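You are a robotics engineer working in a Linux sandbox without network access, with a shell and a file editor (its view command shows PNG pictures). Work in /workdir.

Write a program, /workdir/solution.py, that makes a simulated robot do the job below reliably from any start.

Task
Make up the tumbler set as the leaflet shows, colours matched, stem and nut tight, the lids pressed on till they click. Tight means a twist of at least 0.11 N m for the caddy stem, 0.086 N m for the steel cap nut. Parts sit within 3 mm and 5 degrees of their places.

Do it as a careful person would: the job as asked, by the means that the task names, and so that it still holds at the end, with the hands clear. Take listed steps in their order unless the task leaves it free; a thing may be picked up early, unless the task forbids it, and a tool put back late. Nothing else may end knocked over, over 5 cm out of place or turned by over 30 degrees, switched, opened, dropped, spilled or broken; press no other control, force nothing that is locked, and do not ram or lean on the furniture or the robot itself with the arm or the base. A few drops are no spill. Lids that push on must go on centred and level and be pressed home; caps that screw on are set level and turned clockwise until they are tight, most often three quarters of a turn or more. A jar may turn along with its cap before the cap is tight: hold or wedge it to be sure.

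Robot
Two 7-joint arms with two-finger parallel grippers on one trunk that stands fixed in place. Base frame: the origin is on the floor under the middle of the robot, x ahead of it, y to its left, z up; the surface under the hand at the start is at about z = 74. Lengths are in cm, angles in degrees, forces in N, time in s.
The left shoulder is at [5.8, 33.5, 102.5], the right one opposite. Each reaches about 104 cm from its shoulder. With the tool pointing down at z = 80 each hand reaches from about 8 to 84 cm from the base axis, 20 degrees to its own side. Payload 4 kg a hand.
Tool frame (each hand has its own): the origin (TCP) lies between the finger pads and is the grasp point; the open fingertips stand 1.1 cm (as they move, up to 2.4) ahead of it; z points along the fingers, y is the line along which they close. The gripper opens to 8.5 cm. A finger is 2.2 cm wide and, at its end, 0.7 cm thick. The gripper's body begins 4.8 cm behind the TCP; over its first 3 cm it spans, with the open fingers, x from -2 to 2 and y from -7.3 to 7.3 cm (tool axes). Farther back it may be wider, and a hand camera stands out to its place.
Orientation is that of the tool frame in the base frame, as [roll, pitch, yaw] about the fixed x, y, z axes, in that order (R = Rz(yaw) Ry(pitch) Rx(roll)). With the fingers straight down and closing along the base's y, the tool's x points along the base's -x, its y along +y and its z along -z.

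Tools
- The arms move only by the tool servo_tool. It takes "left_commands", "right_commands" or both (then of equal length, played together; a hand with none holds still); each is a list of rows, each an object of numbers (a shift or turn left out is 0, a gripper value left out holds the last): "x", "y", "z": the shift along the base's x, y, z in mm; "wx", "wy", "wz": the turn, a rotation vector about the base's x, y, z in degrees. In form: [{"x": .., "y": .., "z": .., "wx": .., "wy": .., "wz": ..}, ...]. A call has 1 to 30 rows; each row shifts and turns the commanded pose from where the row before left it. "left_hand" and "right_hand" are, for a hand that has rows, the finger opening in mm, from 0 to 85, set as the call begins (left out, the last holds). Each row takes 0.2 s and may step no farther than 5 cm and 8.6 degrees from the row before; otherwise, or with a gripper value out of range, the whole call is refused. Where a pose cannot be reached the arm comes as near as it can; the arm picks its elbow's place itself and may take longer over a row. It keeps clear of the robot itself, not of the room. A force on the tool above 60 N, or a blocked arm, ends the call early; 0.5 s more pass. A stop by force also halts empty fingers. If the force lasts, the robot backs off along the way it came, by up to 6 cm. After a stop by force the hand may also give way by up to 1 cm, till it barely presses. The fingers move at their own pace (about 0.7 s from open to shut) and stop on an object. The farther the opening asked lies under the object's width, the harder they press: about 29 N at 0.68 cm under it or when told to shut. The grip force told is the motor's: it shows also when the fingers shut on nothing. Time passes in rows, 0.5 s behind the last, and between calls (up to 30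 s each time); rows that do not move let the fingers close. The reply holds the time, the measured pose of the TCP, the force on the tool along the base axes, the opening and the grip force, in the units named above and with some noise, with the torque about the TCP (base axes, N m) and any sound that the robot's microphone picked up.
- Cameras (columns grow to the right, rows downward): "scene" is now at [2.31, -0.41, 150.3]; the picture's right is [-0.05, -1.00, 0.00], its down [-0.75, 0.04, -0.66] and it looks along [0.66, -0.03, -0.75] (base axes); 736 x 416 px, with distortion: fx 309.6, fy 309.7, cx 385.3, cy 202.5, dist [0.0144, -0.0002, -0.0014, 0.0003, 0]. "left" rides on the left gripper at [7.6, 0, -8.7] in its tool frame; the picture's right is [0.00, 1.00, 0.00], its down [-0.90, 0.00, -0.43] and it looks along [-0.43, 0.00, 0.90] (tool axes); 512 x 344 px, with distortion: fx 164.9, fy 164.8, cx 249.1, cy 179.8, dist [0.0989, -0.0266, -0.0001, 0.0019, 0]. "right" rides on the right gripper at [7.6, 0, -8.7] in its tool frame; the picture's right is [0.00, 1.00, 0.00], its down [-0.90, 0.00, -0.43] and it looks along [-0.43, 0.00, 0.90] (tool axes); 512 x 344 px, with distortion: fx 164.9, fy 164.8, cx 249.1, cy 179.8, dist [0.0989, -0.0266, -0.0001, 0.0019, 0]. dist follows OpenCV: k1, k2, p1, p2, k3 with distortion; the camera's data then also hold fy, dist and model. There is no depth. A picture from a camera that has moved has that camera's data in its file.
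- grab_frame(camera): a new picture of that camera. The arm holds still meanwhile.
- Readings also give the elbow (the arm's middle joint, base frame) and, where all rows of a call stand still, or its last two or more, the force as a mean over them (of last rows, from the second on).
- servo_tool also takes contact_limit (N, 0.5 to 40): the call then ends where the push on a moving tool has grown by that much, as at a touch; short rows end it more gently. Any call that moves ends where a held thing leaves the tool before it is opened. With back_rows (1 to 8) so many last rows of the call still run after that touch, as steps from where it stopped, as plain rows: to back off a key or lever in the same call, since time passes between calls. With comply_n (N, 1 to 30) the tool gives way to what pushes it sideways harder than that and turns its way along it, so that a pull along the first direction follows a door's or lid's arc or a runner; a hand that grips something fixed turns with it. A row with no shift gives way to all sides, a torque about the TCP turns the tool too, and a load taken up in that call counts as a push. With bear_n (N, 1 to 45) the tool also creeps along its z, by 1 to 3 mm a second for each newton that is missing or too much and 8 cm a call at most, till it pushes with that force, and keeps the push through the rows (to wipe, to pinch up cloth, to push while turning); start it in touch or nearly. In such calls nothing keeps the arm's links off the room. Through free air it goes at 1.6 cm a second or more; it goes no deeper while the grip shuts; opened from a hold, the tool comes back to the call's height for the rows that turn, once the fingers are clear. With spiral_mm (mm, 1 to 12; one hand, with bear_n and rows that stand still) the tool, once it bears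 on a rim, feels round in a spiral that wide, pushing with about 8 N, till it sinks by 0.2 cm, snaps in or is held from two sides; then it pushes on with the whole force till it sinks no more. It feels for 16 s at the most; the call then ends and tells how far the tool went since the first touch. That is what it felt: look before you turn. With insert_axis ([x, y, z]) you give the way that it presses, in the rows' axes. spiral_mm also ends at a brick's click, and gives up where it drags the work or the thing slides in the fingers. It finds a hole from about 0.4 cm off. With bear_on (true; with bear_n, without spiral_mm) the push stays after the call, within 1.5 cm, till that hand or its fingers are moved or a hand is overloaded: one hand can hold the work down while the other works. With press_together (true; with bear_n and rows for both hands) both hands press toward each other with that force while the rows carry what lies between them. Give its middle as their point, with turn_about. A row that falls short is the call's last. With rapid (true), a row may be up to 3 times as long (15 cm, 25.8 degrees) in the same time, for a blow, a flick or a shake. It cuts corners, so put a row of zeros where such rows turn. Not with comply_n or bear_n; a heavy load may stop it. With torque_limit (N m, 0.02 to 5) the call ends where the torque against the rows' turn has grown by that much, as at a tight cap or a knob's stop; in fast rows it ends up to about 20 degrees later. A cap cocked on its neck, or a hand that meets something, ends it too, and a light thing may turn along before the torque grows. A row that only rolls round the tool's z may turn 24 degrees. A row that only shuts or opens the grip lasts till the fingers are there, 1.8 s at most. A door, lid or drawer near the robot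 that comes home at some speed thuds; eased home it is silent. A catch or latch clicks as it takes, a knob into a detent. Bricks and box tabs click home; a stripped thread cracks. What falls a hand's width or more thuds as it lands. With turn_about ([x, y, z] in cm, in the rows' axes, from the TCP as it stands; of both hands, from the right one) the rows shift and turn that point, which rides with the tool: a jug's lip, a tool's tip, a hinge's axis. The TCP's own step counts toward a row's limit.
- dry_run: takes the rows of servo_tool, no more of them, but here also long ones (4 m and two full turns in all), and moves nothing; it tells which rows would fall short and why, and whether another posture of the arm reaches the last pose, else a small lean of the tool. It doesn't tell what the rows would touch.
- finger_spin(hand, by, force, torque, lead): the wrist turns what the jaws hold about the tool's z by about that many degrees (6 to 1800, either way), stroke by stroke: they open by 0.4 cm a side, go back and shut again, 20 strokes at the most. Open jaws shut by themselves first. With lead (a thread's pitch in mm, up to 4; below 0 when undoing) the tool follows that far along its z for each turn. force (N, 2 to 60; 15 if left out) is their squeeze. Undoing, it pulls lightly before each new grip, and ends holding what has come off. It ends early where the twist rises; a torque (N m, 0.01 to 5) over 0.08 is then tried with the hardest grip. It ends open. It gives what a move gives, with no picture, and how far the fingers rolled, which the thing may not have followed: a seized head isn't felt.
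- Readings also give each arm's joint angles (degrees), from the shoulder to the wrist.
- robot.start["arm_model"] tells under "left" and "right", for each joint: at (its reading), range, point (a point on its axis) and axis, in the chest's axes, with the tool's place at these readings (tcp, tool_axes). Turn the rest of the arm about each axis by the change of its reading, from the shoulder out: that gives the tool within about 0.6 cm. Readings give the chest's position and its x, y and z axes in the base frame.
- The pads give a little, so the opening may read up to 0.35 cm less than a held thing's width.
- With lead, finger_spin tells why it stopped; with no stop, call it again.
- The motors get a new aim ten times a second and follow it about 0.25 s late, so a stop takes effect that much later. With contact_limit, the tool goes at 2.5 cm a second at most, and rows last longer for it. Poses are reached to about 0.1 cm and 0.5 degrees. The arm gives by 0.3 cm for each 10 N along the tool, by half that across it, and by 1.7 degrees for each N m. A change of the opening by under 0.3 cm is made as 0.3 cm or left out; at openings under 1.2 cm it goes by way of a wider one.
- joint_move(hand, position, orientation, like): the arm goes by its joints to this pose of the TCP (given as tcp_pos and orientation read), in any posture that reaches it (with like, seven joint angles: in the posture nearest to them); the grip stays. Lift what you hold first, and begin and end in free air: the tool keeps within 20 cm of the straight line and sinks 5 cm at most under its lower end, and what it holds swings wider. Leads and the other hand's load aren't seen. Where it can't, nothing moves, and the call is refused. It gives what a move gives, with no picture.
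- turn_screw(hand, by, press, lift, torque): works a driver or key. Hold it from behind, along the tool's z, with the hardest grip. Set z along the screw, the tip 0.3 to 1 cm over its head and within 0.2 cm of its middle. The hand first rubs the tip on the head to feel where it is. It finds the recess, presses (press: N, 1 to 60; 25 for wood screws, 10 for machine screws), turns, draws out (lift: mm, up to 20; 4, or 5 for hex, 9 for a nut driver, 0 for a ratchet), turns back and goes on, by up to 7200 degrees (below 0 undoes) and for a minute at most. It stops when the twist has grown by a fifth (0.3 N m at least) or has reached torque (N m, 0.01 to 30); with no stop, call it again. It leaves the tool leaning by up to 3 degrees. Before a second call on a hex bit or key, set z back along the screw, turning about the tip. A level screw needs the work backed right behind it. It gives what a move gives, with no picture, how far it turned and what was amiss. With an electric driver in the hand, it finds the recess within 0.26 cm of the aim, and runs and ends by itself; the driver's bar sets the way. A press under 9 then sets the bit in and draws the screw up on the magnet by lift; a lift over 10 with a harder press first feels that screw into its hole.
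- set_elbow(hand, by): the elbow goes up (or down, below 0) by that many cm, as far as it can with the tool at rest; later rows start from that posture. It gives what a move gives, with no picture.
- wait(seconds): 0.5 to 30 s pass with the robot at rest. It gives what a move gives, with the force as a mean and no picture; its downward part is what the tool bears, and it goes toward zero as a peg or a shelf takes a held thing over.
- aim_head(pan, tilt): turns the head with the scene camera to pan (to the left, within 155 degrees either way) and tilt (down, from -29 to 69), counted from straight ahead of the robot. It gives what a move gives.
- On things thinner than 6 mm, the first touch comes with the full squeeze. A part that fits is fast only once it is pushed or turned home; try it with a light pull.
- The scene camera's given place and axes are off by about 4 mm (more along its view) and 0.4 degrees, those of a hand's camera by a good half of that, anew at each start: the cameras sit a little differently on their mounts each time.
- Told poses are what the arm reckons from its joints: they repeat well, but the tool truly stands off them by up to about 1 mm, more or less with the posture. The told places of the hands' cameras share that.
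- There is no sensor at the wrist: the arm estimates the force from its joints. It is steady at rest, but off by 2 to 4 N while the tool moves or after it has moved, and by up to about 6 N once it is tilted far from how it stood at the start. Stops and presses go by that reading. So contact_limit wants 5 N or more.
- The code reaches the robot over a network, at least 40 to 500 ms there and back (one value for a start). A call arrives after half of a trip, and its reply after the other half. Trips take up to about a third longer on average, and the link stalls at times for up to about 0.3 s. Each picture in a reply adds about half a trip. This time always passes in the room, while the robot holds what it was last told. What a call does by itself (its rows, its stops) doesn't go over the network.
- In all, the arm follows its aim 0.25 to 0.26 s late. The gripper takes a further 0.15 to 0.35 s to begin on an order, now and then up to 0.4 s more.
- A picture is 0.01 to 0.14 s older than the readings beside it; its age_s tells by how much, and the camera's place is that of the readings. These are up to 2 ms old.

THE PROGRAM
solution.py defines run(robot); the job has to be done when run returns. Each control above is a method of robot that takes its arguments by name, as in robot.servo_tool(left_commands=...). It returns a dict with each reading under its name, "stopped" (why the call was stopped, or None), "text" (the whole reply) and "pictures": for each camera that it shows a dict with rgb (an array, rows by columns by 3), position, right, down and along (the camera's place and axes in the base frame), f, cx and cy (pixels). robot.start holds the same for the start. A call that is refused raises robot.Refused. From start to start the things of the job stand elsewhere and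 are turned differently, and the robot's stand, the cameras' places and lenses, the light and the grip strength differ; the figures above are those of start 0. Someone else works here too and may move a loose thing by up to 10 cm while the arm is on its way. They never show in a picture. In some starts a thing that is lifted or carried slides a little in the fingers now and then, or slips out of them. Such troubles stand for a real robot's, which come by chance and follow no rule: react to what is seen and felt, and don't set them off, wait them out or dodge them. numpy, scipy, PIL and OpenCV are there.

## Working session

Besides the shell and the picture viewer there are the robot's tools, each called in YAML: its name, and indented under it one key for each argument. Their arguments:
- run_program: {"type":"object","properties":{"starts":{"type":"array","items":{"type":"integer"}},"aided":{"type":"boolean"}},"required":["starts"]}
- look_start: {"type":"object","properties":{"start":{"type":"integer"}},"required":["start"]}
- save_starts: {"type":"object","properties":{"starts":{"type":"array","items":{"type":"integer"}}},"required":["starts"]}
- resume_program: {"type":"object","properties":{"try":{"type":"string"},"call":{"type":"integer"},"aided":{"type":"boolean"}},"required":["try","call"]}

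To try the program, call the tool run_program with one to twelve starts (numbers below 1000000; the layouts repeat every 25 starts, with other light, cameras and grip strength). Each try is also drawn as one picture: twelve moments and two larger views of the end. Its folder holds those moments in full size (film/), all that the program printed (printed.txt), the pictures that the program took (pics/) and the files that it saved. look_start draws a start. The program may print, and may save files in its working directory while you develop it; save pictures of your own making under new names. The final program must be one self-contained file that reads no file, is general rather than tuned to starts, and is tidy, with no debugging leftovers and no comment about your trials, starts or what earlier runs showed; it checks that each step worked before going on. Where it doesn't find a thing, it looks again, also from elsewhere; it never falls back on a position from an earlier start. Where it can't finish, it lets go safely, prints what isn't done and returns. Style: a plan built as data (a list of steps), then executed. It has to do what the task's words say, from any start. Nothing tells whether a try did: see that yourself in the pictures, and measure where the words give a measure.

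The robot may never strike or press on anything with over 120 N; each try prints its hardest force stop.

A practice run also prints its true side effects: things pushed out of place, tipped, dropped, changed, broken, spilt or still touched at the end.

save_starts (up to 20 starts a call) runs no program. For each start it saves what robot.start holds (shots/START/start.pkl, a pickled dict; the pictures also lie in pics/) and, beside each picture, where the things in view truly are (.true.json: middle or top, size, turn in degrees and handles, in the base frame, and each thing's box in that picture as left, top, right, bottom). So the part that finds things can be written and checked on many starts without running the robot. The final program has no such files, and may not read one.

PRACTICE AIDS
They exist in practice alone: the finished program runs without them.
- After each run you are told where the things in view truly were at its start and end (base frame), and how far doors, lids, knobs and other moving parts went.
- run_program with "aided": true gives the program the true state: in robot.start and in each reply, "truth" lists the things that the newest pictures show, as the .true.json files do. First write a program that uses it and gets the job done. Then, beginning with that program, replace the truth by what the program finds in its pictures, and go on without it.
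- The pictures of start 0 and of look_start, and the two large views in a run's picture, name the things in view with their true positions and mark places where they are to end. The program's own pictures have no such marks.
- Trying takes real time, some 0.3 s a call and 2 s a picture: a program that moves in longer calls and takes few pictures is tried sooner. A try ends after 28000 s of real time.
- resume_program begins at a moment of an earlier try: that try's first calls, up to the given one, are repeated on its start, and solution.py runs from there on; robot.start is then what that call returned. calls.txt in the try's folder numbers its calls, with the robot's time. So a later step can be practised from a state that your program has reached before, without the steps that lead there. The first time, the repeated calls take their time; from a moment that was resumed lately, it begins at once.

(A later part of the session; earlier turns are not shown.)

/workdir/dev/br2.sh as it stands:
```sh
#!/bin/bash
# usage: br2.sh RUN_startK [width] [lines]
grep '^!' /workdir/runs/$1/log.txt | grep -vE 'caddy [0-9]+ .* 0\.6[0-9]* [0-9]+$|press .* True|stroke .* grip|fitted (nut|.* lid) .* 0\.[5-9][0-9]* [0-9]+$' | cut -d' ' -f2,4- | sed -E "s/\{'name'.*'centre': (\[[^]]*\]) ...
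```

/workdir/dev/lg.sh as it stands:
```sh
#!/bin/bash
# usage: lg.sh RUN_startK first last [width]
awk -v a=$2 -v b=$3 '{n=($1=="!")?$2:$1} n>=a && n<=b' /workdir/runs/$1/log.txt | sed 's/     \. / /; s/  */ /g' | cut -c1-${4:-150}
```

run_program:
  starts: [3,4,7,9,10,11,12,13,14,15,16,17]
  aided: true

```text
start 3: the program ran to its end; ended at 1792 s after 993 calls; force stops 0; side effects: none; picture: runs/037_start3/film.png
truly, at the start (base frame, cm): tumbler caddy middle [67.1, -0.7, 75.6], turned -87.0 degrees; teal silicone boot middle [69.9, 32.3, 75.9], turned -175.0 degrees; teal tumbler middle [68.4, 25.5, 79.3], turned -90.0 degrees; steel straw middle [76.0, -17.1, 81.7], turned -94.0 degrees; orange silicone boot middle [53.4, 33.5, 75.9], turned -90.0 degrees; orange tumbler middle [76.1, 25.5, 79.3], turned -90.0 degrees; steel straw middle [75.6, -22.2, 81.7], turned -94.0 degrees; green silicone boot middle [60.9, 22.5, 75.9], turned -90.0 degrees; green tumbler middle [58.6, 40.8, 79.3], turned 34.0 degrees; steel straw middle [75.3, -27.4, 81.7], turned -94.0 degrees; purple silicone boot middle [54.4, 26.0, 75.9], turned -98.0 degrees; purple tumbler middle [76.9, 35.3, 79.3], turned -47.0 degrees; steel straw middle [74.9, -32.6, 81.7], turned -94.0 degrees; round caddy grip middle [70.6, -20.5, 75.5], turned 131.0 degrees; teal tumbler lid middle [69.2, -31.0, 75.4], turned -155.0 degrees; orange tumbler lid middle [61.7, -15.0, 75.4], turned -22.0 degrees
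truly, at the end (base frame, cm): tumbler caddy middle [57.9, -1.1, 75.6], turned -89.0 degrees; teal silicone boot middle [53.4, 3.3, 76.5], turned 155.0 degrees; teal tumbler middle [53.4, 3.3, 80.3], turned -37.0 degrees; steel straw middle [62.3, 3.4, 83.2], turned -144.0 degrees; orange silicone boot middle [53.6, -5.6, 76.5], turned -74.0 degrees; orange tumbler middle [53.6, -5.5, 80.3], turned -136.0 degrees; steel straw middle [62.5, -5.5, 83.2], turned -67.0 degrees; green silicone boot middle [62.4, -5.4, 76.5], turned -71.0 degrees; green tumbler middle [62.5, -5.4, 80.3], turned 10.0 degrees; steel straw middle [53.6, -5.5, 83.2], turned -36.0 degrees; purple silicone boot middle [62.3, 3.4, 76.5], turned -9.0 degrees; purple tumbler middle [62.3, 3.4, 80.3], turned -113.0 degrees; steel straw middle [53.3, 3.4, 83.2], turned -44.0 degrees; round caddy grip middle [57.9, -1.1, 92.0], turned 150.0 degrees; teal tumbler lid middle [53.4, 3.3, 85.3], turned -136.0 degrees; orange tumbler lid middle [53.6, -5.5, 85.3], turned -16.0 degrees
683 put the near right tumbler in: the orange tumbler slipped out of the fingers
993 The tumbler set is made up.

start 4: the program ran to its end; ended at 1749 s after 974 calls; force stops 0; side effects: none; picture: runs/037_start4/film.png
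truly, at the start (base frame, cm): tumbler caddy middle [67.6, 0.0, 75.6], turned -90.0 degrees; teal silicone boot middle [66.7, 38.4, 75.9], turned 71.0 degrees; teal tumbler middle [68.4, 25.5, 79.3], turned -90.0 degrees; steel straw middle [74.1, -17.6, 81.7], turned -94.0 degrees; orange silicone boot middle [53.4, 33.5, 75.9], turned -90.0 degrees; orange tumbler middle [76.1, 25.5, 79.3], turned -90.0 degrees; steel straw middle [73.7, -22.8, 81.7], turned -94.0 degrees; green silicone boot middle [60.9, 22.5, 75.9], turned -90.0 degrees; green tumbler middle [55.1, 40.6, 79.3], turned 6.0 degrees; steel straw middle [73.4, -28.0, 81.7], turned -94.0 degrees; purple silicone boot middle [53.5, 24.8, 75.9], turned 165.0 degrees; purple tumbler middle [74.9, 34.6, 79.3], turned 20.0 degrees; steel straw middle [73.0, -33.1, 81.7], turned -94.0 degrees; round caddy grip middle [57.5, -38.8, 75.5], turned 134.0 degrees; teal tumbler lid middle [65.7, -30.0, 75.4], turned 153.0 degrees; orange tumbler lid middle [61.0, -18.1, 75.4], turned -94.0 degrees
truly, at the end (base frame, cm): tumbler caddy middle [58.0, 0.1, 75.6], turned -90.0 degrees; teal silicone boot middle [53.7, 4.5, 76.5], turned -9.0 degrees; teal tumbler middle [53.7, 4.5, 80.3], turned -120.0 degrees; steel straw middle [62.6, 4.5, 83.2], turned -167.0 degrees; orange silicone boot middle [53.7, -4.2, 76.5], turned -107.0 degrees; orange tumbler middle [53.7, -4.2, 80.3], turned -104.0 degrees; steel straw middle [62.4, -4.2, 83.2], turned -95.0 degrees; green silicone boot middle [62.5, -4.2, 76.5], turned -80.0 degrees; green tumbler middle [62.5, -4.2, 80.3], turned 82.0 degrees; steel straw middle [53.7, -4.2, 83.2], turned -45.0 degrees; purple silicone boot middle [62.5, 4.5, 76.5], turned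 -116.0 degrees; purple tumbler middle [62.6, 4.5, 80.3], turned -18.0 degrees; steel straw middle [53.6, 4.5, 83.2], turned -33.0 degrees; round caddy grip middle [58.0, 0.2, 92.0], turned 162.0 degrees; teal tumbler lid middle [53.7, 4.5, 85.3], turned -176.0 degrees; orange tumbler lid middle [53.7, -4.2, 85.3], turned -30.0 degrees
474 screw the cap nut tight: the nut is not down on its seat
654 put the far right tumbler in: the green tumbler slipped out of the fingers
974 The tumbler set is made up.

start 7: the program ran to its end; ended at 1485 s after 856 calls; force stops 0; side effects: none; picture: runs/037_start7/film.png
truly, at the start (base frame, cm): tumbler caddy middle [65.2, -11.9, 75.6], turned -92.0 degrees; teal silicone boot middle [60.6, 27.2, 75.9], turned -98.0 degrees; teal tumbler middle [68.4, 15.5, 79.3], turned -90.0 degrees; steel straw middle [76.4, -26.8, 81.7], turned -91.0 degrees; orange silicone boot middle [53.1, 27.1, 75.9], turned 90.0 degrees; orange tumbler middle [76.1, 15.5, 79.3], turned -90.0 degrees; steel straw middle [76.3, -32.0, 81.7], turned -91.0 degrees; green silicone boot middle [60.9, 12.5, 75.9], turned -90.0 degrees; green tumbler middle [58.6, 19.7, 79.3], turned -88.0 degrees; steel straw middle [76.2, -37.2, 81.7], turned -91.0 degrees; purple silicone boot middle [53.4, 12.5, 75.9], turned -90.0 degrees; purple tumbler middle [76.0, 25.1, 79.3], turned 134.0 degrees; steel straw middle [76.1, -42.4, 81.7], turned -91.0 degrees; round caddy grip middle [67.1, -55.7, 74.9], turned 163.0 degrees; teal tumbler lid middle [66.2, -39.8, 75.4], turned -48.0 degrees; orange tumbler lid middle [65.5, -28.2, 75.4], turned 40.0 degrees
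truly, at the end (base frame, cm): tumbler caddy middle [58.0, -11.7, 75.6], turned -93.0 degrees; teal silicone boot middle [53.8, -7.1, 76.5], turned 50.0 degrees; teal tumbler middle [53.8, -7.0, 80.3], turned -121.0 degrees; steel straw middle [62.7, -7.5, 83.2], turned -23.0 degrees; orange silicone boot middle [53.4, -15.9, 76.5], turned 109.0 degrees; orange tumbler middle [53.5, -15.9, 80.3], turned -110.0 degrees; steel straw middle [62.3, -16.3, 83.2], turned -52.0 degrees; green silicone boot middle [62.3, -16.3, 76.5], turned -112.0 degrees; green tumbler middle [62.3, -16.3, 80.3], turned -88.0 degrees; steel straw middle [53.4, -15.9, 83.2], turned -38.0 degrees; purple silicone boot middle [62.7, -7.5, 76.5], turned -159.0 degrees; purple tumbler middle [62.7, -7.5, 80.3], turned 103.0 degrees; steel straw middle [53.8, -7.0, 83.2], turned -46.0 degrees; round caddy grip middle [58.0, -11.7, 92.0], turned -150.0 degrees; teal tumbler lid middle [53.8, -7.0, 85.3], turned -11.0 degrees; orange tumbler lid middle [53.5, -15.9, 85.3], turned 160.0 degrees
856 The tumbler set is made up.

start 9: the program ran to its end; ended at 1682 s after 937 calls; force stops 0; side effects: none; picture: runs/037_start9/film.png
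truly, at the start (base frame, cm): tumbler caddy middle [67.0, -1.5, 75.6], turned -88.0 degrees; teal silicone boot middle [60.4, 29.7, 75.9], turned -115.0 degrees; teal tumbler middle [70.4, 25.6, 79.3], turned 83.0 degrees; steel straw middle [74.1, -17.7, 81.7], turned -90.0 degrees; orange silicone boot middle [53.8, 39.6, 75.9], turned -144.0 degrees; orange tumbler middle [76.1, 25.5, 79.3], turned -90.0 degrees; steel straw middle [74.1, -22.9, 81.7], turned -90.0 degrees; green silicone boot middle [60.9, 22.5, 75.9], turned -90.0 degrees; green tumbler middle [66.0, 39.0, 79.3], turned 51.0 degrees; steel straw middle [74.1, -28.1, 81.7], turned -90.0 degrees; purple silicone boot middle [53.6, 18.9, 75.9], turned 41.0 degrees; purple tumbler middle [76.1, 36.5, 79.3], turned -90.0 degrees; steel straw middle [74.0, -33.3, 81.7], turned -90.0 degrees; round caddy grip middle [70.4, -46.0, 74.9], turned 16.0 degrees; teal tumbler lid middle [53.5, -44.9, 75.0], turned 145.0 degrees; orange tumbler lid middle [66.2, -17.8, 75.4], turned 92.0 degrees
truly, at the end (base frame, cm): tumbler caddy middle [57.9, -1.4, 75.6], turned -88.0 degrees; teal silicone boot middle [53.3, 2.9, 76.5], turned -141.0 degrees; teal tumbler middle [53.3, 3.0, 80.3], turned 42.0 degrees; steel straw middle [62.1, 3.3, 83.2], turned -96.0 degrees; orange silicone boot middle [53.7, -5.9, 76.5], turned 145.0 degrees; orange tumbler middle [53.7, -5.9, 80.3], turned -80.0 degrees; steel straw middle [62.6, -5.6, 83.2], turned -41.0 degrees; green silicone boot middle [62.5, -5.6, 76.5], turned -57.0 degrees; green tumbler middle [62.6, -5.5, 80.3], turned 19.0 degrees; steel straw middle [53.7, -5.9, 83.2], turned -45.0 degrees; purple silicone boot middle [62.2, 3.2, 76.5], turned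 39.0 degrees; purple tumbler middle [62.1, 3.2, 80.3], turned -139.0 degrees; steel straw middle [53.3, 3.0, 83.2], turned -42.0 degrees; round caddy grip middle [57.8, -1.4, 92.0], turned 63.0 degrees; teal tumbler lid middle [53.3, 3.0, 85.3], turned -176.0 degrees; orange tumbler lid middle [53.7, -5.9, 85.3], turned 114.0 degrees
247 set the cap nut on: the nut slipped out of the fingers
937 The tumbler set is made up.

start 10: the program ran to its end; ended at 1445 s after 905 calls; force stops 0; side effects: none; picture: runs/037_start10/film.png
truly, at the start (base frame, cm): tumbler caddy middle [66.1, -1.1, 75.6], turned -93.0 degrees; teal silicone boot middle [61.3, 40.4, 75.9], turned -36.0 degrees; teal tumbler middle [68.4, 25.5, 79.3], turned -90.0 degrees; steel straw middle [75.1, -18.0, 81.7], turned -90.0 degrees; orange silicone boot middle [52.1, 33.6, 75.9], turned -19.0 degrees; orange tumbler middle [83.5, 25.7, 78.7], turned -106.0 degrees; steel straw middle [75.1, -23.2, 81.7], turned -90.0 degrees; green silicone boot middle [60.9, 22.5, 75.9], turned -90.0 degrees; green tumbler middle [59.7, 31.9, 79.3], turned -167.0 degrees; steel straw middle [75.1, -28.4, 81.7], turned -90.0 degrees; purple silicone boot middle [53.4, 22.5, 75.9], turned -90.0 degrees; purple tumbler middle [69.5, 40.0, 79.3], turned -56.0 degrees; steel straw middle [75.1, -33.6, 81.7], turned -90.0 degrees; round caddy grip middle [58.3, -26.2, 75.5], turned -177.0 degrees; teal tumbler lid middle [68.8, -19.9, 75.4], turned -34.0 degrees; orange tumbler lid middle [61.2, -19.5, 75.4], turned 114.0 degrees
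truly, at the end (base frame, cm): tumbler caddy middle [58.0, -1.0, 75.6], turned -93.0 degrees; teal silicone boot middle [53.9, 3.6, 76.5], turned -64.0 degrees; teal tumbler middle [53.9, 3.6, 80.3], turned -125.0 degrees; steel straw middle [62.8, 3.1, 83.2], turned -22.0 degrees; orange silicone boot middle [53.3, -5.1, 76.5], turned 17.0 degrees; orange tumbler middle [53.4, -5.1, 80.3], turned -96.0 degrees; steel straw middle [62.2, -5.5, 83.2], turned -48.0 degrees; green silicone boot middle [62.2, -5.6, 76.5], turned -78.0 degrees; green tumbler middle [62.2, -5.5, 80.3], turned -166.0 degrees; steel straw middle [53.3, -5.1, 83.2], turned -51.0 degrees; purple silicone boot middle [62.7, 3.1, 76.5], turned -5.0 degrees; purple tumbler middle [62.8, 3.1, 80.3], turned -89.0 degrees; steel straw middle [53.9, 3.6, 83.2], turned -45.0 degrees; round caddy grip middle [58.0, -1.0, 92.0], turned -161.0 degrees; teal tumbler lid middle [53.9, 3.6, 85.3], turned -12.0 degrees; orange tumbler lid middle [53.4, -5.1, 85.3], turned 176.0 degrees
905 The tumbler set is made up.

start 11: the program ran to its end; ended at 1003 s after 462 calls; force stops 0; side effects: none; picture: runs/037_start11/film.png
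truly, at the start (base frame, cm): tumbler caddy middle [67.6, 0.0, 75.6], turned -90.0 degrees; teal silicone boot middle [62.6, 30.9, 75.9], turned -78.0 degrees; teal tumbler middle [69.5, 25.2, 79.3], turned -103.0 degrees; steel straw middle [74.0, -16.8, 81.7], turned -93.0 degrees; orange silicone boot middle [53.2, 37.7, 75.9], turned 56.0 degrees; orange tumbler middle [76.1, 25.5, 79.3], turned -90.0 degrees; steel straw middle [73.7, -22.0, 81.7], turned -93.0 degrees; green silicone boot middle [60.9, 22.5, 75.9], turned -90.0 degrees; green tumbler middle [64.6, 40.0, 79.3], turned 110.0 degrees; steel straw middle [73.5, -27.2, 81.7], turned -93.0 degrees; purple silicone boot middle [53.0, 23.1, 75.9], turned -13.0 degrees; purple tumbler middle [76.1, 32.3, 79.3], turned -78.0 degrees; steel straw middle [73.2, -32.4, 81.7], turned -93.0 degrees; round caddy grip middle [66.8, -32.2, 75.5], turned -175.0 degrees; teal tumbler lid middle [56.4, -30.8, 75.4], turned 170.0 degrees; orange tumbler lid middle [64.6, -16.6, 75.4], turned 87.0 degrees
truly, at the end (base frame, cm): tumbler caddy middle [58.0, 0.0, 75.6], turned -90.0 degrees; teal silicone boot middle [62.6, 30.9, 75.9], turned -78.0 degrees; teal tumbler middle [69.5, 25.2, 79.3], turned -103.0 degrees; steel straw middle [74.0, -16.8, 81.7], turned -93.0 degrees; orange silicone boot middle [53.2, 37.7, 75.9], turned 56.0 degrees; orange tumbler middle [76.1, 25.5, 79.3], turned -90.0 degrees; steel straw middle [73.7, -22.0, 81.7], turned -93.0 degrees; green silicone boot middle [60.9, 22.5, 75.9], turned -90.0 degrees; green tumbler middle [64.6, 40.0, 79.3], turned 110.0 degrees; steel straw middle [73.5, -27.2, 81.7], turned -93.0 degrees; purple silicone boot middle [53.0, 23.1,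 75.9], turned -13.0 degrees; purple tumbler middle [76.1, 32.3, 79.3], turned -78.0 degrees; steel straw middle [73.2, -32.4, 81.7], turned -93.0 degrees; round caddy grip middle [66.8, -32.2, 75.5], turned -175.0 degrees; teal tumbler lid middle [56.4, -30.8, 75.4], turned 170.0 degrees; orange tumbler lid middle [64.6, -16.6, 75.4], turned 87.0 degrees
61 set the stem on its stud: the stem slipped out of the fingers
144 set the stem on its stud: the stem is not to be found
215 set the stem on its stud: the stem is not to be found
309 set the stem on its stud: the stem is not to be found
390 set the stem on its stud: the stem is not to be found
461 set the stem on its stud: the stem is not to be found
462 Not done: set the stem on its stud; screw the stem tight; slide the grip on; set the cap nut on; screw the cap nut tight; put the far left boot in; put the far

start 12: the program ran to its end; ended at 584 s after 347 calls; force stops 0; side effects: none; picture: runs/037_start12/film.png
truly, at the start (base frame, cm): tumbler caddy middle [65.8, -0.6, 75.6], turned -87.0 degrees; teal silicone boot middle [60.9, 33.5, 75.9], turned -90.0 degrees; teal tumbler middle [68.4, 25.5, 79.3], turned -90.0 degrees; steel straw middle [75.1, -18.0, 81.7], turned -90.0 degrees; orange silicone boot middle [53.4, 33.5, 75.9], turned -90.0 degrees; orange tumbler middle [76.1, 25.5, 79.3], turned -90.0 degrees; steel straw middle [75.1, -23.2, 81.7], turned -90.0 degrees; green silicone boot middle [60.9, 22.5, 75.9], turned -90.0 degrees; green tumbler middle [68.5, 35.0, 79.3], turned -179.0 degrees; steel straw middle [75.1, -28.4, 81.7], turned -90.0 degrees; purple silicone boot middle [53.4, 22.5, 75.9], turned -90.0 degrees; purple tumbler middle [76.1,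 36.5, 79.3], turned -90.0 degrees; steel straw middle [75.1, -33.6, 81.7], turned -90.0 degrees; round caddy grip middle [69.3, -46.0, 74.9], turned -90.0 degrees; teal tumbler lid middle [57.0, -28.7, 75.4], turned -104.0 degrees; orange tumbler lid middle [63.3, -17.8, 75.4], turned -75.0 degrees
truly, at the end (base frame, cm): tumbler caddy middle [58.1, -0.6, 75.6], turned -87.0 degrees; teal silicone boot middle [60.9, 33.5, 75.9], turned -90.0 degrees; teal tumbler middle [68.4, 25.5, 79.3], turned -90.0 degrees; steel straw middle [75.1, -18.0, 81.7], turned -90.0 degrees; orange silicone boot middle [53.4, 33.5, 75.9], turned -90.0 degrees; orange tumbler middle [76.1, 25.5, 79.3], turned -90.0 degrees; steel straw middle [75.1, -23.2, 81.7], turned -90.0 degrees; green silicone boot middle [60.9, 22.5, 75.9], turned -90.0 degrees; green tumbler middle [68.5, 35.0, 79.3], turned -179.0 degrees; steel straw middle [75.1, -28.4, 81.7], turned -90.0 degrees; purple silicone boot middle [53.4, 22.5, 75.9], turned -90.0 degrees; purple tumbler middle [76.1, 36.5, 79.3], turned -90.0 degrees; steel straw middle [75.1, -33.6, 81.7], turned -90.0 degrees; round caddy grip middle [58.2, -0.7, 92.0], turned -80.0 degrees; teal tumbler lid middle [57.0, -28.7, 75.4], turned -105.0 degrees; orange tumbler lid middle [63.3, -17.8, 75.4], turned -75.0 degrees
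262 slide the grip on: the grip does not go in
308 set the cap nut on: the nut is not in its seat
344 set the cap nut on: neither hand can take the nut
344 set the cap nut on: neither hand can take the nut
344 set the cap nut on: neither hand can take the nut
344 set the cap nut on: neither hand can take the nut
344 set the cap nut on: neither hand can take the nut
347 Not done: set the cap nut on; screw the cap nut tight; put the far left boot in; put the far right boot in; put the near right boot in; put the near left boot i

start 13: the program ran to its end; ended at 1514 s after 912 calls; force stops 0; side effects: none; picture: runs/037_start13/film.png
truly, at the start (base frame, cm): tumbler caddy middle [67.6, 0.0, 75.6], turned -90.0 degrees; teal silicone boot middle [60.9, 33.5, 75.9], turned -90.0 degrees; teal tumbler middle [68.4, 25.5, 79.3], turned -90.0 degrees; steel straw middle [76.2, -16.8, 81.7], turned -96.0 degrees; orange silicone boot middle [52.4, 32.2, 75.9], turned -85.0 degrees; orange tumbler middle [76.1, 25.5, 79.3], turned -90.0 degrees; steel straw middle [75.7, -22.0, 81.7], turned -96.0 degrees; green silicone boot middle [60.9, 22.5, 75.9], turned -90.0 degrees; green tumbler middle [68.4, 36.5, 79.3], turned -90.0 degrees; steel straw middle [75.2, -27.2, 81.7], turned -96.0 degrees; purple silicone boot middle [53.4, 22.5, 75.9], turned -90.0 degrees; purple tumbler middle [74.9, 38.2, 79.3], turned -52.0 degrees; steel straw middle [74.7, -32.3, 81.7], turned -96.0 degrees; round caddy grip middle [60.6, -30.8, 75.5], turned -43.0 degrees; teal tumbler lid middle [69.3, -23.7, 75.4], turned 143.0 degrees; orange tumbler lid middle [68.8, -15.2, 75.4], turned 135.0 degrees
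truly, at the end (base frame, cm): tumbler caddy middle [57.9, 0.2, 75.6], turned -92.0 degrees; teal silicone boot middle [53.6, 4.8, 76.5], turned -118.0 degrees; teal tumbler middle [53.6, 4.9, 80.3], turned -118.0 degrees; steel straw middle [62.6, 4.4, 83.2], turned 169.0 degrees; orange silicone boot middle [53.4, -4.0, 76.5], turned -51.0 degrees; orange tumbler middle [53.4, -4.0, 80.3], turned -109.0 degrees; steel straw middle [62.2, -4.2, 83.2], turned -49.0 degrees; green silicone boot middle [62.2, -4.3, 76.5], turned -79.0 degrees; green tumbler middle [62.2, -4.2, 80.3], turned -121.0 degrees; steel straw middle [53.4, -4.0, 83.2], turned -45.0 degrees; purple silicone boot middle [62.5, 4.4, 76.5], turned -74.0 degrees; purple tumbler middle [62.5, 4.4, 80.3], turned 137.0 degrees; steel straw middle [53.6, 4.9, 83.2], turned -47.0 degrees; round caddy grip middle [57.9, 0.2, 92.0], turned -23.0 degrees; teal tumbler lid middle [53.6, 4.9, 85.3], turned 175.0 degrees; orange tumbler lid middle [53.4, -4.0, 85.3], turned 155.0 degrees
553 put the far left tumbler in: the purple tumbler slipped out of the fingers
912 The tumbler set is made up.

start 14: the program ran to its end; ended at 843 s after 428 calls; force stops 0; side effects: none; picture: runs/037_start14/film.png
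truly, at the start (base frame, cm): tumbler caddy middle [67.6, -10.0, 75.6], turned -90.0 degrees; teal silicone boot middle [60.9, 23.5, 75.9], turned -90.0 degrees; teal tumbler middle [68.4, 15.5, 79.3], turned -90.0 degrees; steel straw middle [74.9, -28.6, 81.7], turned -94.0 degrees; orange silicone boot middle [53.1, 28.7, 75.9], turned -118.0 degrees; orange tumbler middle [83.5, 15.4, 78.7], turned 101.0 degrees; steel straw middle [74.6, -33.8, 81.7], turned -94.0 degrees; green silicone boot middle [60.9, 12.5, 75.9], turned -90.0 degrees; green tumbler middle [67.1, 26.3, 79.3], turned -79.0 degrees; steel straw middle [74.2, -38.9, 81.7], turned -94.0 degrees; purple silicone boot middle [53.9, 11.7, 75.9], turned 112.0 degrees; purple tumbler middle [76.1, 26.5, 79.3], turned -90.0 degrees; steel straw middle [73.9, -44.1, 81.7], turned -94.0 degrees; round caddy grip middle [67.0, -49.3, 75.5], turned 7.0 degrees; teal tumbler lid middle [64.2, -41.1, 75.4], turned -86.0 degrees; orange tumbler lid middle [61.8, -29.2, 75.4], turned -94.0 degrees
truly, at the end (base frame, cm): tumbler caddy middle [57.8, -11.0, 75.6], turned -92.0 degrees; teal silicone boot middle [60.9, 23.5, 75.9], turned -90.0 degrees; teal tumbler middle [68.4, 15.5, 79.3], turned -90.0 degrees; steel straw middle [74.9, -28.6, 81.7], turned -94.0 degrees; orange silicone boot middle [53.1, 28.7, 75.9], turned -118.0 degrees; orange tumbler middle [83.5, 15.4, 78.7], turned 101.0 degrees; steel straw middle [74.6, -33.8, 81.7], turned -94.0 degrees; green silicone boot middle [60.9, 12.5, 75.9], turned -90.0 degrees; green tumbler middle [67.1, 26.3, 79.3], turned -79.0 degrees; steel straw middle [74.2, -38.9, 81.7], turned -94.0 degrees; purple silicone boot middle [53.9, 11.7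, 75.9], turned 112.0 degrees; purple tumbler middle [76.1, 26.5, 79.3], turned -90.0 degrees; steel straw middle [73.9, -44.1, 81.7], turned -94.0 degrees; round caddy grip middle [57.8, -10.9, 92.0], turned 47.0 degrees; teal tumbler lid middle [64.2, -41.1, 75.4], turned -86.0 degrees; orange tumbler lid middle [61.8, -29.2, 75.4], turned -94.0 degrees
46 find the kit and draw the caddy near: the caddy's rings are not where they were seen
357 set the cap nut on: the nut does not go in
378 set the cap nut on: the nut is not in its seat
425 set the cap nut on: neither hand can take the nut
425 set the cap nut on: neither hand can take the nut
425 set the cap nut on: neither hand can take the nut
425 set the cap nut on: neither hand can take the nut
428 Not done: set the cap nut on; screw the cap nut tight; put the far left boot in; put the far right boot in; put the near right boot in; put the near left boot i

start 15: the program ran to its end; ended at 1768 s after 970 calls; force stops 0; side effects: none; picture: runs/037_start15/film.png
truly, at the start (base frame, cm): tumbler caddy middle [64.7, 2.2, 75.6], turned -88.0 degrees; teal silicone boot middle [60.9, 38.5, 75.9], turned -90.0 degrees; teal tumbler middle [69.9, 30.1, 79.3], turned -102.0 degrees; steel straw middle [75.1, -13.0, 81.7], turned -90.0 degrees; orange silicone boot middle [52.4, 34.6, 75.9], turned 177.0 degrees; orange tumbler middle [76.1, 30.5, 79.3], turned -90.0 degrees; steel straw middle [75.1, -18.2, 81.7], turned -90.0 degrees; green silicone boot middle [60.9, 27.5, 75.9], turned -90.0 degrees; green tumbler middle [68.7, 36.8, 79.3], turned -122.0 degrees; steel straw middle [75.1, -23.4, 81.7], turned -90.0 degrees; purple silicone boot middle [53.4, 27.5, 75.9], turned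 -90.0 degrees; purple tumbler middle [76.3, 44.9, 79.3], turned 125.0 degrees; steel straw middle [75.1, -28.6, 81.7], turned -90.0 degrees; round caddy grip middle [68.9, -27.6, 75.5], turned -63.0 degrees; teal tumbler lid middle [51.8, -40.3, 75.0], turned 142.0 degrees; orange tumbler lid middle [68.1, -13.1, 75.4], turned -48.0 degrees
truly, at the end (base frame, cm): tumbler caddy middle [55.1, 4.3, 75.6], turned -87.0 degrees; teal silicone boot middle [50.5, 8.5, 76.5], turned -139.0 degrees; teal tumbler middle [50.6, 8.5, 80.3], turned -25.0 degrees; steel straw middle [59.2, 8.9, 83.2], turned -179.0 degrees; orange silicone boot middle [50.9, -0.3, 76.5], turned -139.0 degrees; orange tumbler middle [50.9, -0.2, 80.3], turned -95.0 degrees; steel straw middle [59.7, 0.3, 83.2], turned -45.0 degrees; green silicone boot middle [59.7, 0.2, 76.5], turned -86.0 degrees; green tumbler middle [59.7, 0.2, 80.3], turned -151.0 degrees; steel straw middle [50.9, -0.1, 83.2], turned -46.0 degrees; purple silicone boot middle [59.2, 8.9, 76.5], turned 42.0 degrees; purple tumbler middle [59.3, 8.8, 80.3], turned 45.0 degrees; steel straw middle [50.6, 8.5, 83.2], turned -36.0 degrees; round caddy grip middle [55.1, 4.4, 92.0], turned -51.0 degrees; teal tumbler lid middle [50.6, 8.5, 85.3], turned 171.0 degrees; orange tumbler lid middle [50.9, -0.2, 85.3], turned 35.0 degrees
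17 find the kit and draw the caddy near: the caddy's rings are not where they were seen
592 put the far left tumbler in: the purple tumbler is not in its seat
750 put the far left lid in: the caddy is not where it was
970 The tumbler set is made up.

start 16: the program ran to its end; ended at 1618 s after 900 calls; force stops 0; side effects: none; picture: runs/037_start16/film.png
truly, at the start (base frame, cm): tumbler caddy middle [67.6, -5.0, 75.6], turned -90.0 degrees; teal silicone boot middle [61.6, 35.0, 75.9], turned -86.0 degrees; teal tumbler middle [68.4, 20.5, 79.3], turned -90.0 degrees; steel straw middle [76.5, -22.4, 81.7], turned -93.0 degrees; orange silicone boot middle [53.5, 34.7, 75.9], turned 78.0 degrees; orange tumbler middle [76.1, 20.5, 79.3], turned -90.0 degrees; steel straw middle [76.2, -27.6, 81.7], turned -93.0 degrees; green silicone boot middle [60.9, 17.5, 75.9], turned -90.0 degrees; green tumbler middle [54.4, 26.4, 79.3], turned -57.0 degrees; steel straw middle [75.9, -32.8, 81.7], turned -93.0 degrees; purple silicone boot middle [53.3, 13.1, 75.9], turned 49.0 degrees; purple tumbler middle [74.4, 30.1, 79.3], turned -104.0 degrees; steel straw middle [75.6, -38.0, 81.7], turned -93.0 degrees; round caddy grip middle [70.1, -50.8, 74.9], turned -180.0 degrees; teal tumbler lid middle [60.5, -35.9, 75.4], turned 174.0 degrees; orange tumbler lid middle [64.5, -22.8, 75.4], turned -162.0 degrees
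truly, at the end (base frame, cm): tumbler caddy middle [58.0, -5.1, 75.6], turned -90.0 degrees; teal silicone boot middle [53.6, -0.6, 76.5], turned 148.0 degrees; teal tumbler middle [53.6, -0.6, 80.3], turned -126.0 degrees; steel straw middle [62.5, -0.6, 83.2], turned -140.0 degrees; orange silicone boot middle [53.6, -9.5, 76.5], turned 101.0 degrees; orange tumbler middle [53.6, -9.4, 80.3], turned -111.0 degrees; steel straw middle [62.5, -9.6, 83.2], turned -52.0 degrees; green silicone boot middle [62.5, -9.5, 76.5], turned -68.0 degrees; green tumbler middle [62.5, -9.5, 80.3], turned -53.0 degrees; steel straw middle [53.5, -9.5, 83.2], turned -39.0 degrees; purple silicone boot middle [62.4, -0.7, 76.5], turned 53.0 degrees; purple tumbler middle [62.5, -0.7, 80.3], turned -146.0 degrees; steel straw middle [53.6, -0.6, 83.2], turned -53.0 degrees; round caddy grip middle [58.0, -5.2, 92.0], turned -132.0 degrees; teal tumbler lid middle [53.6, -0.6, 85.3], turned -156.0 degrees; orange tumbler lid middle [53.6, -9.4, 85.3], turned -36.0 degrees
900 The tumbler set is made up.

start 17: the program ran to its end; ended at 1410 s after 874 calls; force stops 0; side effects: none; picture: runs/037_start17/film.png
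truly, at the start (base frame, cm): tumbler caddy middle [65.5, -8.4, 75.6], turned -85.0 degrees; teal silicone boot middle [60.9, 33.6, 75.9], turned 11.0 degrees; teal tumbler middle [68.4, 20.5, 79.3], turned -90.0 degrees; steel straw middle [75.1, -23.0, 81.7], turned -90.0 degrees; orange silicone boot middle [52.3, 30.2, 75.9], turned -5.0 degrees; orange tumbler middle [76.1, 20.5, 79.3], turned -90.0 degrees; steel straw middle [75.1, -28.2, 81.7], turned -90.0 degrees; green silicone boot middle [60.9, 17.5, 75.9], turned -90.0 degrees; green tumbler middle [68.6, 28.5, 79.3], turned 25.0 degrees; steel straw middle [75.1, -33.4, 81.7], turned -90.0 degrees; purple silicone boot middle [52.1, 16.2, 75.9], turned -90.0 degrees; purple tumbler middle [76.1, 31.5, 79.3], turned -90.0 degrees; steel straw middle [75.1, -38.6, 81.7], turned -90.0 degrees; round caddy grip middle [64.1, -26.1, 75.5], turned 173.0 degrees; teal tumbler lid middle [64.5, -51.0, 74.8], turned -9.0 degrees; orange tumbler lid middle [57.9, -22.6, 75.4], turned -172.0 degrees
truly, at the end (base frame, cm): tumbler caddy middle [58.0, -8.5, 75.6], turned -85.0 degrees; teal silicone boot middle [53.2, -4.4, 76.5], turned -43.0 degrees; teal tumbler middle [53.2, -4.3, 80.3], turned -117.0 degrees; steel straw middle [62.0, -3.7, 83.2], turned -99.0 degrees; orange silicone boot middle [54.0, -13.3, 76.5], turned 26.0 degrees; orange tumbler middle [54.0, -13.3, 80.3], turned -94.0 degrees; steel straw middle [62.7, -12.5, 83.2], turned -37.0 degrees; green silicone boot middle [62.8, -12.5, 76.5], turned -59.0 degrees; green tumbler middle [62.8, -12.5, 80.3], turned -59.0 degrees; steel straw middle [53.9, -13.3, 83.2], turned -44.0 degrees; purple silicone boot middle [62.0, -3.7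, 76.5], turned -17.0 degrees; purple tumbler middle [62.1, -3.7, 80.3], turned 104.0 degrees; steel straw middle [53.2, -4.3, 83.2], turned -28.0 degrees; round caddy grip middle [58.0, -8.5, 92.0], turned -173.0 degrees; teal tumbler lid middle [53.2, -4.3, 85.3], turned 44.0 degrees; orange tumbler lid middle [54.0, -13.3, 85.3], turned -171.0 degrees
874 The tumbler set is made up.
```

```bash
cd /workdir; for s in 11 12 14; do echo "== $s"; bash dev/br2.sh 037_start$s 150 32; done
```

```text
== 11
61 PRINT set the stem on its stud: the stem slipped out of the fingers
72 study stem [58.1 -0.1 76.1] [58.14 -0.41 84.95] [-0.06 -0.07 1. ] 0.26 441 3
90 study stem [58.4 -10.4 75.25] [43.31 -12.69 90.02] [-0.03 0.59 0.81] 0.21 285 3
104 study stem [44. 20. 75.25] [43.68 19.81 84.58] [0.01 0.01 1. ] 0.2 488 3
118 study stem [44. 48.4 75.25] [43.53 47.81 84.16] [-0.03 -0.02 1. ] 0.16 488 3
132 study stem [64.8 -16.4 75.25] [45.64 -16.52 81.64] [0.23 -0.13 0.96] 0.31 364 3
144 study stem [54.8 9.2 75.25] [41.41 10.12 88.26] [-0.08 0.88 0.47] 0.24 357 3
144 PRINT set the stem on its stud: the stem is not to be found
154 study stem [58.1 -0.1 76.1] [58.15 -0.59 84.96] [-0.07 -0.03 1. ] 0.29 441 3
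170 study stem [58.4 -10.4 75.25] [58.69 -10.11 83.43] [0.02 0.02 1. ] 0.29 486 3
185 study stem [44. 20.4 75.25] [43.54 19.99 84.32] [-0.02 -0.01 1. ] 0.25 487 3
199 study stem [44. 48. 75.25] [43.53 47.56 84.26] [-0.03 -0.03 1. ] 0.16 488 3
215 study stem [54.8 9.2 75.25] [41.44 11.05 88.11] [-0.11 0.73 0.68] 0.21 334 3
215 PRINT set the stem on its stud: the stem is not to be found
225 study stem [58.1 -0.1 76.1] [58.22 -0.57 85.02] [-0.07 -0.05 1. ] 0.27 441 3
241 study stem [58.4 -10.4 75.25] [58.68 -9.92 83.55] [0.03 0.03 1. ] 0.31 486 3
256 study stem [44. 20. 75.25] [43.67 19.77 84.61] [0.01 0.01 1. ] 0.19 488 3
270 study stem [44. 48.4 75.25] [43.58 47.87 84.36] [-0.03 -0.02 1. ] 0.16 488 3
284 study stem [64.8 -16.4 75.25] [58.27 -11.2 76.56] [-0.11 -0.98 -0.15] 0.69 467 3
296 study stem [58.27 -11.2 75.25] [58. -11.48 83.85] [-0.06 -0.11 0.99] 0.23 486 3
309 study stem [54.8 9.2 75.25] [41.61 8. 87.12] [-0.07 0.91 0.41] 0.22 388 3
309 PRINT set the stem on its stud: the stem is not to be found
319 study stem [58.1 -0.1 76.1] [57.71 -0.52 85.63] [0.02 -0.05 1. ] 0.27 485 3
334 study stem [58.4 -10.4 75.25] [58.69 -9.98 83.42] [0.03 0.04 1. ] 0.3 486 3
347 study stem [44. 19.6 75.25] [43.79 19.6 84.75] [0.02 0.02 1. ] 0.21 487 3
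361 study stem [44. 48.4 75.25] [43.51 47.89 84.21] [-0.03 -0.04 1. ] 0.17 488 3
376 study stem [64.8 -16.4 75.25] [45.26 -12.83 80.1 ] [-0.19 0.54 -0.82] 0.18 277 3
390 study stem [54.8 9.2 75.25] [41.45 10.91 87.8 ] [-0.11 0.72 0.68] 0.24 340 3
390 PRINT set the stem on its stud: the stem is not to be found
401 study stem [58.1 -0.1 76.1] [43.77 3.02 83.96] [-0. 0.39 -0.92] 0.25 400 3
417 study stem [58.4 -10.4 75.25] [58.67 -10.08 83.36] [0.02 0.01 1. ] 0.32 485 3
431 study stem [44. 19.2 75.25] [43.51 19.14 84.39] [-0.02 -0.01 1. ] 0.22 487 3
== 12
221 lower grip 2.63
226 lower grip 2.72
230 lower grip 2.75
234 lower grip 2.73
239 lower grip 2.75
243 lower grip 2.78
249 lower grip 2.59
253 lower grip 2.7
258 put down grip [56. -18.68 74.6 ] 0 [56.01 -18.54 77.16 100. 1.6 0. ]
262 PRINT slide the grip on: the grip does not go in
280 lower grip 2.57
299 load nut 0.22 27 [-0.01 -0. -0. ] 0.09
308 fitted nut [-0.17 -0.21 0. ] 0.0 0.25 40
308 PRINT set the cap nut on: the nut is not in its seat
318 study nut [58.09 -0.77 92.9 ] [59.71 -1.12 98.28] [0.87 -0.01 -0.49] 0.5 119 3
332 study nut [84. -20.4 75.25] [86.78 -15.72 75.16] [0.96 -0.24 0.16] 0.63 84 3
344 study nut [86.78 -15.72 75.25] [84.75 -12.7 77.28] [-0.11 -0.33 0.94] 0.68 130 3
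344 PRINT set the cap nut on: neither hand can take the nut
347 PRINT Not done: set the cap nut on; screw the cap nut tight; put the far left boot in; put the far right boot in; put the near right boot in; put 
== 14
46 PRINT find the kit and draw the caddy near: the caddy's rings are not where they were seen
294 put down nut [52. 1.05 74. ] 0 [51.49 0.09 77.04 -120. 29.5 0. ]
315 lower nut 0.41
321 lower nut 0.41
325 lower nut 0.41
330 lower nut 0.42
334 lower nut 0.43
340 lower nut 0.41
345 lower nut 0.43
349 lower nut 0.43
353 put down nut [52. 1.12 74. ] 0 [51.92 1.15 76.8 100. -0.41 0. ]
357 PRINT set the cap nut on: the nut does not go in
361 sight nut [-0.6 0.2 0. ] 0.0 0.25
367 load nut 0.31 26 [0.05 -0. -0. ] 0.1
371 far 0.75 24 [-0.19 0.01 0.77] 16.04
378 fitted nut [0. -0.11 0.02] 0.0 0.4 40
378 PRINT set the cap nut on: the nut is not in its seat
389 study nut [58.02 -10.6 92.9 ] [58. -10.96 94.16] [0.03 0.25 0.97] 0.51 118 3
399 study nut [84. -3.2 75.25] [85.85 -6.11 81.74] [0.49 -0.14 -0.86] 0.51 74 2
406 study nut [84. 2.8 75.25] [84.86 2.7 74.98] [-0.04 -0.98 0.17] 0.46 84 2
425 study nut [76. -30.8 75.25] [75.37 -29.06 74.64] [-0.48 -0.68 -0.55] 0.59 39 3
425 PRINT set the cap nut on: neither hand can take the nut
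428 PRINT Not done: set the cap nut on; screw the cap nut tight; put the far left boot in; put the far right boot in; put the near right boot in; put 
```

```bash
cd /workdir && bash dev/lg.sh 037_start12 205 224 150; echo ...;  bash dev/lg.sh 037_start12 276 308 150; cat dev/show.py
```

```text
 205 318 servo r [69.34, -46.02, 80.43] F [-0.1, 2.1, 0.6] w 8.53 0.0 
 206 320 set_e r {'by': -3.95494432475337} [69.35, -46.01, 80.46] F [0.5, 0.8, 0.3] w 8.53 0.0 
 207 322 servo r [69.25, -45.88, 80.46] F [0.9, -0.1, -0.6] w 8.53 0.1 
 208 322 sight grip [ 0.01 -0.07 -0. ] 0.0 0.89
 209 323 servo r {'right_hand': 62.0} [69.25, -45.89, 80.45] F [1.0, 0.0, -0.7] w 6.23 0.0 
 210 325 servo r {'contact_limit': 10} [69.26, -46.0, 77.03] F [-0.4, 1.6, 0.7] w 6.23 0.0 
 211 326 servo r [69.27, -46.01, 76.51] F [-1.2, 0.8, 0.6] w 6.23 0.0 
 212 328 servo r {'right_hand': 0.0} [69.27, -46.01, 76.52] F [-1.7, 0.9, 0.6] w 4.41 29.8 
 212 328 grip grip right [ 69.27 -46.03 76.48 90.23 0. -0. ] 0 [0. 0. 2.48] 4.41 29.8
 213 328 load grip 0.58 67 [-0.01 -0.02 0. ] 0.15
 214 331 servo r [69.3, -46.04, 80.54] F [-1.0, 1.1, -0.6] w 4.41 29.8 
 214 331 route right [[69, -46, 80, 90, 0, 0], [55, -5, 97, 123, 0, 0], [57, -2, 99, 123, 0, 0], [58, -1, 98, 130, 0, 0]]
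 215 338 servo r [58.04, -0.58, 98.11] F [0.4, 0.5, -1.3] w 4.41 30.1 
 216 340 servo r [58.03, -0.6, 98.11] F [0.1, 0.6, -1.2] w 4.41 29.9 
 217 340 load grip 0.65 69 [ 0.07 -0.01 -0.04] 0.17
 217 340 far 0.78 67 [ 0.05 -0.01 -0.03] 1.91
 217 340 caddy 1 [ 0.01 -0. 0. ] 2.9 1.0 166
 217 340 fitted stem [-0.09 0.1 -0. ] 0.3 0.92 108
 218 341 servo r [57.91, -0.4, 97.12] F [0.4, 2.2, -0.5] w 4.41 29.9 
 219 343 servo r [57.9, -0.49, 96.92] F [0.5, 2.3, -0.1] w 4.41 29.4 
 220 344 servo r [57.91, -0.49, 96.91] F [1.0, 2.2, -0.3] w 4.41 29.9 
 221 346 servo r {'contact_limit': 6} [58.04, -0.62, 96.29] F [2.7, 1.4, 0.4] w 4.41 30.0 stopped in row 8 (right hand): touch
! 221 346 lower grip 2.63
 222 348 servo r [57.98, -0.5, 98.09] F [0.3, 0.6, -2.2] w 4.41 29.7 
 223 348 load grip 0.72 69 [ 0.02 -0. -0.02] 0.39
 223 348 far 0.76 68 [ 0.01 0. -0.02] 1.42
 223 348 caddy 1 [-0. -0.01 0. ] 2.9 1.0 165
 223 348 fitted stem [-0.07 0.08 -0.01] 0.3 0.92 108
 224 350 servo r [57.83, -0.49, 96.97] F [0.1, -0.3, -0.1] w 4.41 29.7 
...
 276 430 load grip 0.71 68 [ 0.06 -0.01 -0.08] 0.22
 276 430 far 0.74 69 [ 0.09 -0.01 -0.13] 0.57
 276 430 caddy 1 [ 0.03 -0.02 -0. ] 2.9 0.98 164
 276 430 fitted stem [ 0.15 -0.16 -0. ] 0.2 0.91 101
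 277 432 servo r [58.19, -0.61, 97.06] F [0.9, 2.2, -0.2] w 4.41 29.7 
 278 434 servo r [58.18, -0.71, 96.96] F [1.0, 1.3, -0.9] w 4.41 29.7 
 279 435 servo r [58.17, -0.59, 97.02] F [0.9, 1.2, -0.4] w 4.41 29.5 
 280 438 servo r {'contact_limit': 6} [58.18, -0.67, 96.27] F [0.0, 2.1, 1.4] w 4.41 29.4 stopped in row 9 (right hand): touch
! 280 438 lower grip 2.57
 281 439 servo r [58.17, -0.67, 98.14] F [-0.4, 1.4, -2.3] w 4.41 29.9 
 282 439 load grip 0.68 69 [ 0.03 -0. -0.04] 0.22
 282 439 far 0.71 69 [ 0.03 0. -0.06] 0.49
 282 439 caddy 1 [0. 0. 0.] 2.9 0.98 165
 282 439 fitted stem [-0. -0.08 -0. ] 0.2 0.94 103
 283 441 servo r [58.17, -0.73, 96.97] F [-0.7, 0.4, -0.5] w 4.41 30.1 
 284 442 servo r [58.2, -0.71, 97.07] F [-0.3, 0.7, -1.5] w 4.41 29.9 
 285 445 servo r {'contact_limit': 6} [58.16, -0.69, 95.68] F [0.4, 0.5, 0.4] w 4.41 30.2 
 286 446 servo r {'contact_limit': 6} [58.16, -0.72, 93.64] F [0.4, 0.5, 3.3] w 4.41 29.7 
 286 446 lower grip -0.1
 287 448 servo r {'right_hand': 62.0} [58.14, -0.71, 93.42] F [1.7, 0.6, 0.2] w 6.21 0.1 
 288 449 servo r [58.17, -0.7, 96.51] F [0.6, 1.4, -2.7] w 6.21 0.2 
 289 449 fitted grip [ 0.07 0.03 -0.08] 0.1 0.84 89
 289 449 CHECKPOINT 04
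 289 449 STEP 4 set the cap nut on cpu 19
 290 452 servo r {'right_hand': 85.0} [58.19, -0.72, 96.46] F [0.5, 1.3, -2.7] w 8.47 0.2 
 290 452 route right [[58, -1, 97, 70, -1, 0], [71, -36, 94, 83, 0, 0], [74, -42, 89, 79, 0, 0], [75, -46, 81, 90, 0, 0]]
 291 457 servo r [74.93, -45.49, 80.67] F [1.2, 1.5, -1.8] w 8.47 0.0 
 292 459 servo r [74.94, -45.49, 80.71] F [1.2, 1.6, -1.7] w 8.47 0.1 
 293 459 sight nut [-0.2 0.2 0. ] 0.0 0.45
 294 461 servo r {'right_hand': 37.400000000000006} [74.93, -45.49, 80.71] F [1.2, 1.7, -1.7] w 3.71 0.1 
 295 463 servo r {'contact_limit': 10} [74.71, -45.34, 77.21] F [-1.1, 2.0, -0.2] w 3.71 0.0 
 296 464 servo r [74.72, -45.34, 76.71] F [0.2, 2.0, 0.5] w 3.71 0.1 
 297 466 servo r [74.59, -45.43, 76.82] F [-0.1, 2.3, -0.7] w 3.71 0.0 
 298 467 servo r {'right_hand': 0.0} [74.58, -45.42, 76.81] F [-0.3, 2.0, -0.5] w 1.91 29.7 
 298 467 grip nut right [ 74.6 -45.4 76.8 90. -0. -0. ] 0 [0. 0. 2.8] 1.91 29.7
! 299 467 load nut 0.22 27 [-0.01 -0. -0. ] 0.09
 300 470 servo r [74.54, -45.4, 80.87] F [0.5, 2.4, -2.8] w 1.91 30.0 
 300 470 route right [[75, -45, 81, 90, 0, 0], [72, -41, 89, 95, 0, 0], [63, -15, 98, 130, 0, 0], [58, -1, 98, 140, 0, 0]]
 301 478 servo r [58.1, -0.75, 98.3] F [-0.4, 0.2, -1.1] w 1.91 29.3 
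 302 480 servo r [58.11, -0.77, 98.32] F [-0.2, 0.1, -1.3] w 1.91 29.6 
 303 480 load nut 0.56 27 [ 0.14 -0.01 0.09] 0.76
 303 480 far 0.65 31 [ 0.44 -0.01 -0.32] 1.65
 303 480 caddy 2 [-0. -0.03 0. ] 3.0 1.0 144
 303 480 fitted stem [-0.01 0.08 0.01] 0.3 0.94 66
 304 482 servo r [57.99, -0.72, 97.13] F [-0.5, 1.6, -0.3] w 1.91 29.8 
 305 484 servo r {'contact_limit': 6} [57.98, -0.61, 96.31] F [-1.0, 2.0, 0.3] w 1.91 29.6 stopped in row 9 (right hand): touch
 305 484 lower nut 0.09
 306 486 servo r {'right_hand': 37.400000000000006} [57.98, -0.69, 96.28] F [-0.6, 1.4, -0.3] w 3.71 0.0 
 307 487 servo r [57.97, -0.68, 99.3] F [-1.2, 0.4, -1.2] w 3.71 0.1 
! 308 487 fitted nut [-0.17 -0.21 0. ] 0.0 0.25 40
! 308 487 PRINT set the cap nut on: the nut is not in its seat
 308 487 route right [[58, -1, 99, 140, 0, 0], [56, -1, 101, 195, 15, 0]]
# usage: show.py out cols box(l,t,r,b) scale [raw] files...
import sys; sys.path.insert(0,'/workdir/dev')
from lib import *
out,cols,box,sc=sys.argv[1],int(sys.argv[2]),tuple(map(int,sys.argv[3].split(','))),int(sys.argv[4]); fs=sys.argv[5:]; raw=fs[0]=='raw'; ims=[]
for f in fs[raw:]:
    v,d=saved(f); th=d['bench'].things()
    im=draw(v,[] if raw else [(t,t.pose,[o for o in th if o is not t]) for t in th],sc,box); ImageDraw.Draw(im).text((3,3),f[-22:],fill=(255,255,0)); ims.append(im)
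sheet(ims,out,cols)
```

```bash
cd /workdir && bash dev/lg.sh 037_start11 46 62 190; grep -h "lower \(grip\|nut\|stem\)" runs/03[457]_start*/log.txt | awk '{print $(NF-1),$NF}' | sort | uniq -c | awk '{printf "%s %s x%s; ", $2,$3,$1}'
```

```text
 46 90 set_e l {'by': 3.784233003586081} [62.95, 28.5, 100.09] F [-0.4, -1.8, 3.3] w 8.52 0.0 
 47 91 servo l [63.03, 28.53, 99.94] F [1.1, -2.0, -0.2] w 8.52 0.1 
 48 91 missing []
 48 91 CHECKPOINT 01
 48 91 STEP 1 set the stem on its stud cpu 7
 49 94 servo r {'right_hand': 85.0} [42.03, -52.03, 103.97] F [0.9, -0.3, 1.0] w 8.52 0.0 
 50 98 servo l [41.99, 52.07, 103.99] F [-1.0, -1.7, -1.2] w 8.52 0.0 
 50 98 route right [[42, -52, 104, 135, 0, 0], [67, -40, 96, 131, 8, 0], [73, -38, 93, 133, 8, 0]]
 51 101 servo r [72.97, -38.31, 92.75] F [0.4, 0.1, 1.2] w 8.52 0.1 
 52 102 servo r [72.96, -38.32, 92.78] F [0.4, 0.2, 1.2] w 8.52 0.0 
 53 102 sight stem [-0.14 0.03 -0. ] 0.0 0.86
 54 104 servo r {'right_hand': 36.0} [72.96, -38.32, 92.77] F [0.5, 0.2, 1.2] w 3.63 0.2 
 55 106 servo r {'contact_limit': 10} [72.9, -38.29, 89.3] F [-0.2, 0.1, 1.0] w 3.63 0.0 
 56 108 servo r [72.83, -38.34, 88.81] F [-0.1, 0.1, 0.6] w 3.63 0.0 
 57 109 servo r [72.85, -38.24, 88.84] F [0.0, -0.5, 0.5] w 3.63 0.0 
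 58 110 servo r {'right_hand': 0.0} [72.85, -38.24, 88.84] F [0.0, -0.5, 0.6] w 1.8 35.3 
 58 110 grip stem right [ 72.83 -38.28 88.84 133.14 8. -0. ] 8 [ 1.86 0. 14.12] 1.8 35.3
 59 110 load stem 0.89 90 [ 0.15 -0.05 0. ] 0.11
 60 113 servo r [72.87, -38.23, 92.9] F [1.2, 0.1, -1.1] w 1.8 36.1 
 60 113 route right [[73, -38, 93, 133, 8, 0], [71, -37, 93, 129, 8, 0], [58, 0, 93, 180, 8, 0]]
 61 118 servo r [57.76, 0.03, 93.62] F [0.6, -0.5, 9.3] w 0.57 34.0 
! 61 118 PRINT set the stem on its stud: the stem slipped out of the fingers
 62 120 servo r {'right_hand': 23.700000000000003} [57.75, 0.05, 93.61] F [1.2, 0.1, 0.4] w 2.4 0.1 
grip -0.01 x2; grip -0.02 x1; grip -0.03 x2; grip -0.04 x2; grip -0.05 x3; grip -0.07 x1; grip -0.1 x1; grip 0.01 x3; grip 0.02 x2; grip 0.05 x1; grip 2.57 x1; grip 2.59 x1; grip 2.63 x1; grip 2.7 x1; grip 2.72 x1; grip 2.73 x1; grip 2.75 x2; grip 2.78 x1; nut -0.0 x2; nut -0.01 x5; nut -0.02 x1; nut 0.0 x2; nut 0.01 x5; nut 0.05 x1; nut 0.09 x1; nut 0.2 x1; nut 0.4 x1; nut 0.41 x9; nut 0.42 x1; nut 0.43 x5; nut 0.44 x1; stem -0.03 x1; stem 0.01 x5; stem 0.03 x1; stem 0.04 x4; stem 0.05 x1; stem 0.06 x3; stem 0.07 x1; stem 0.08 x1; stem 0.15 x1; 
```

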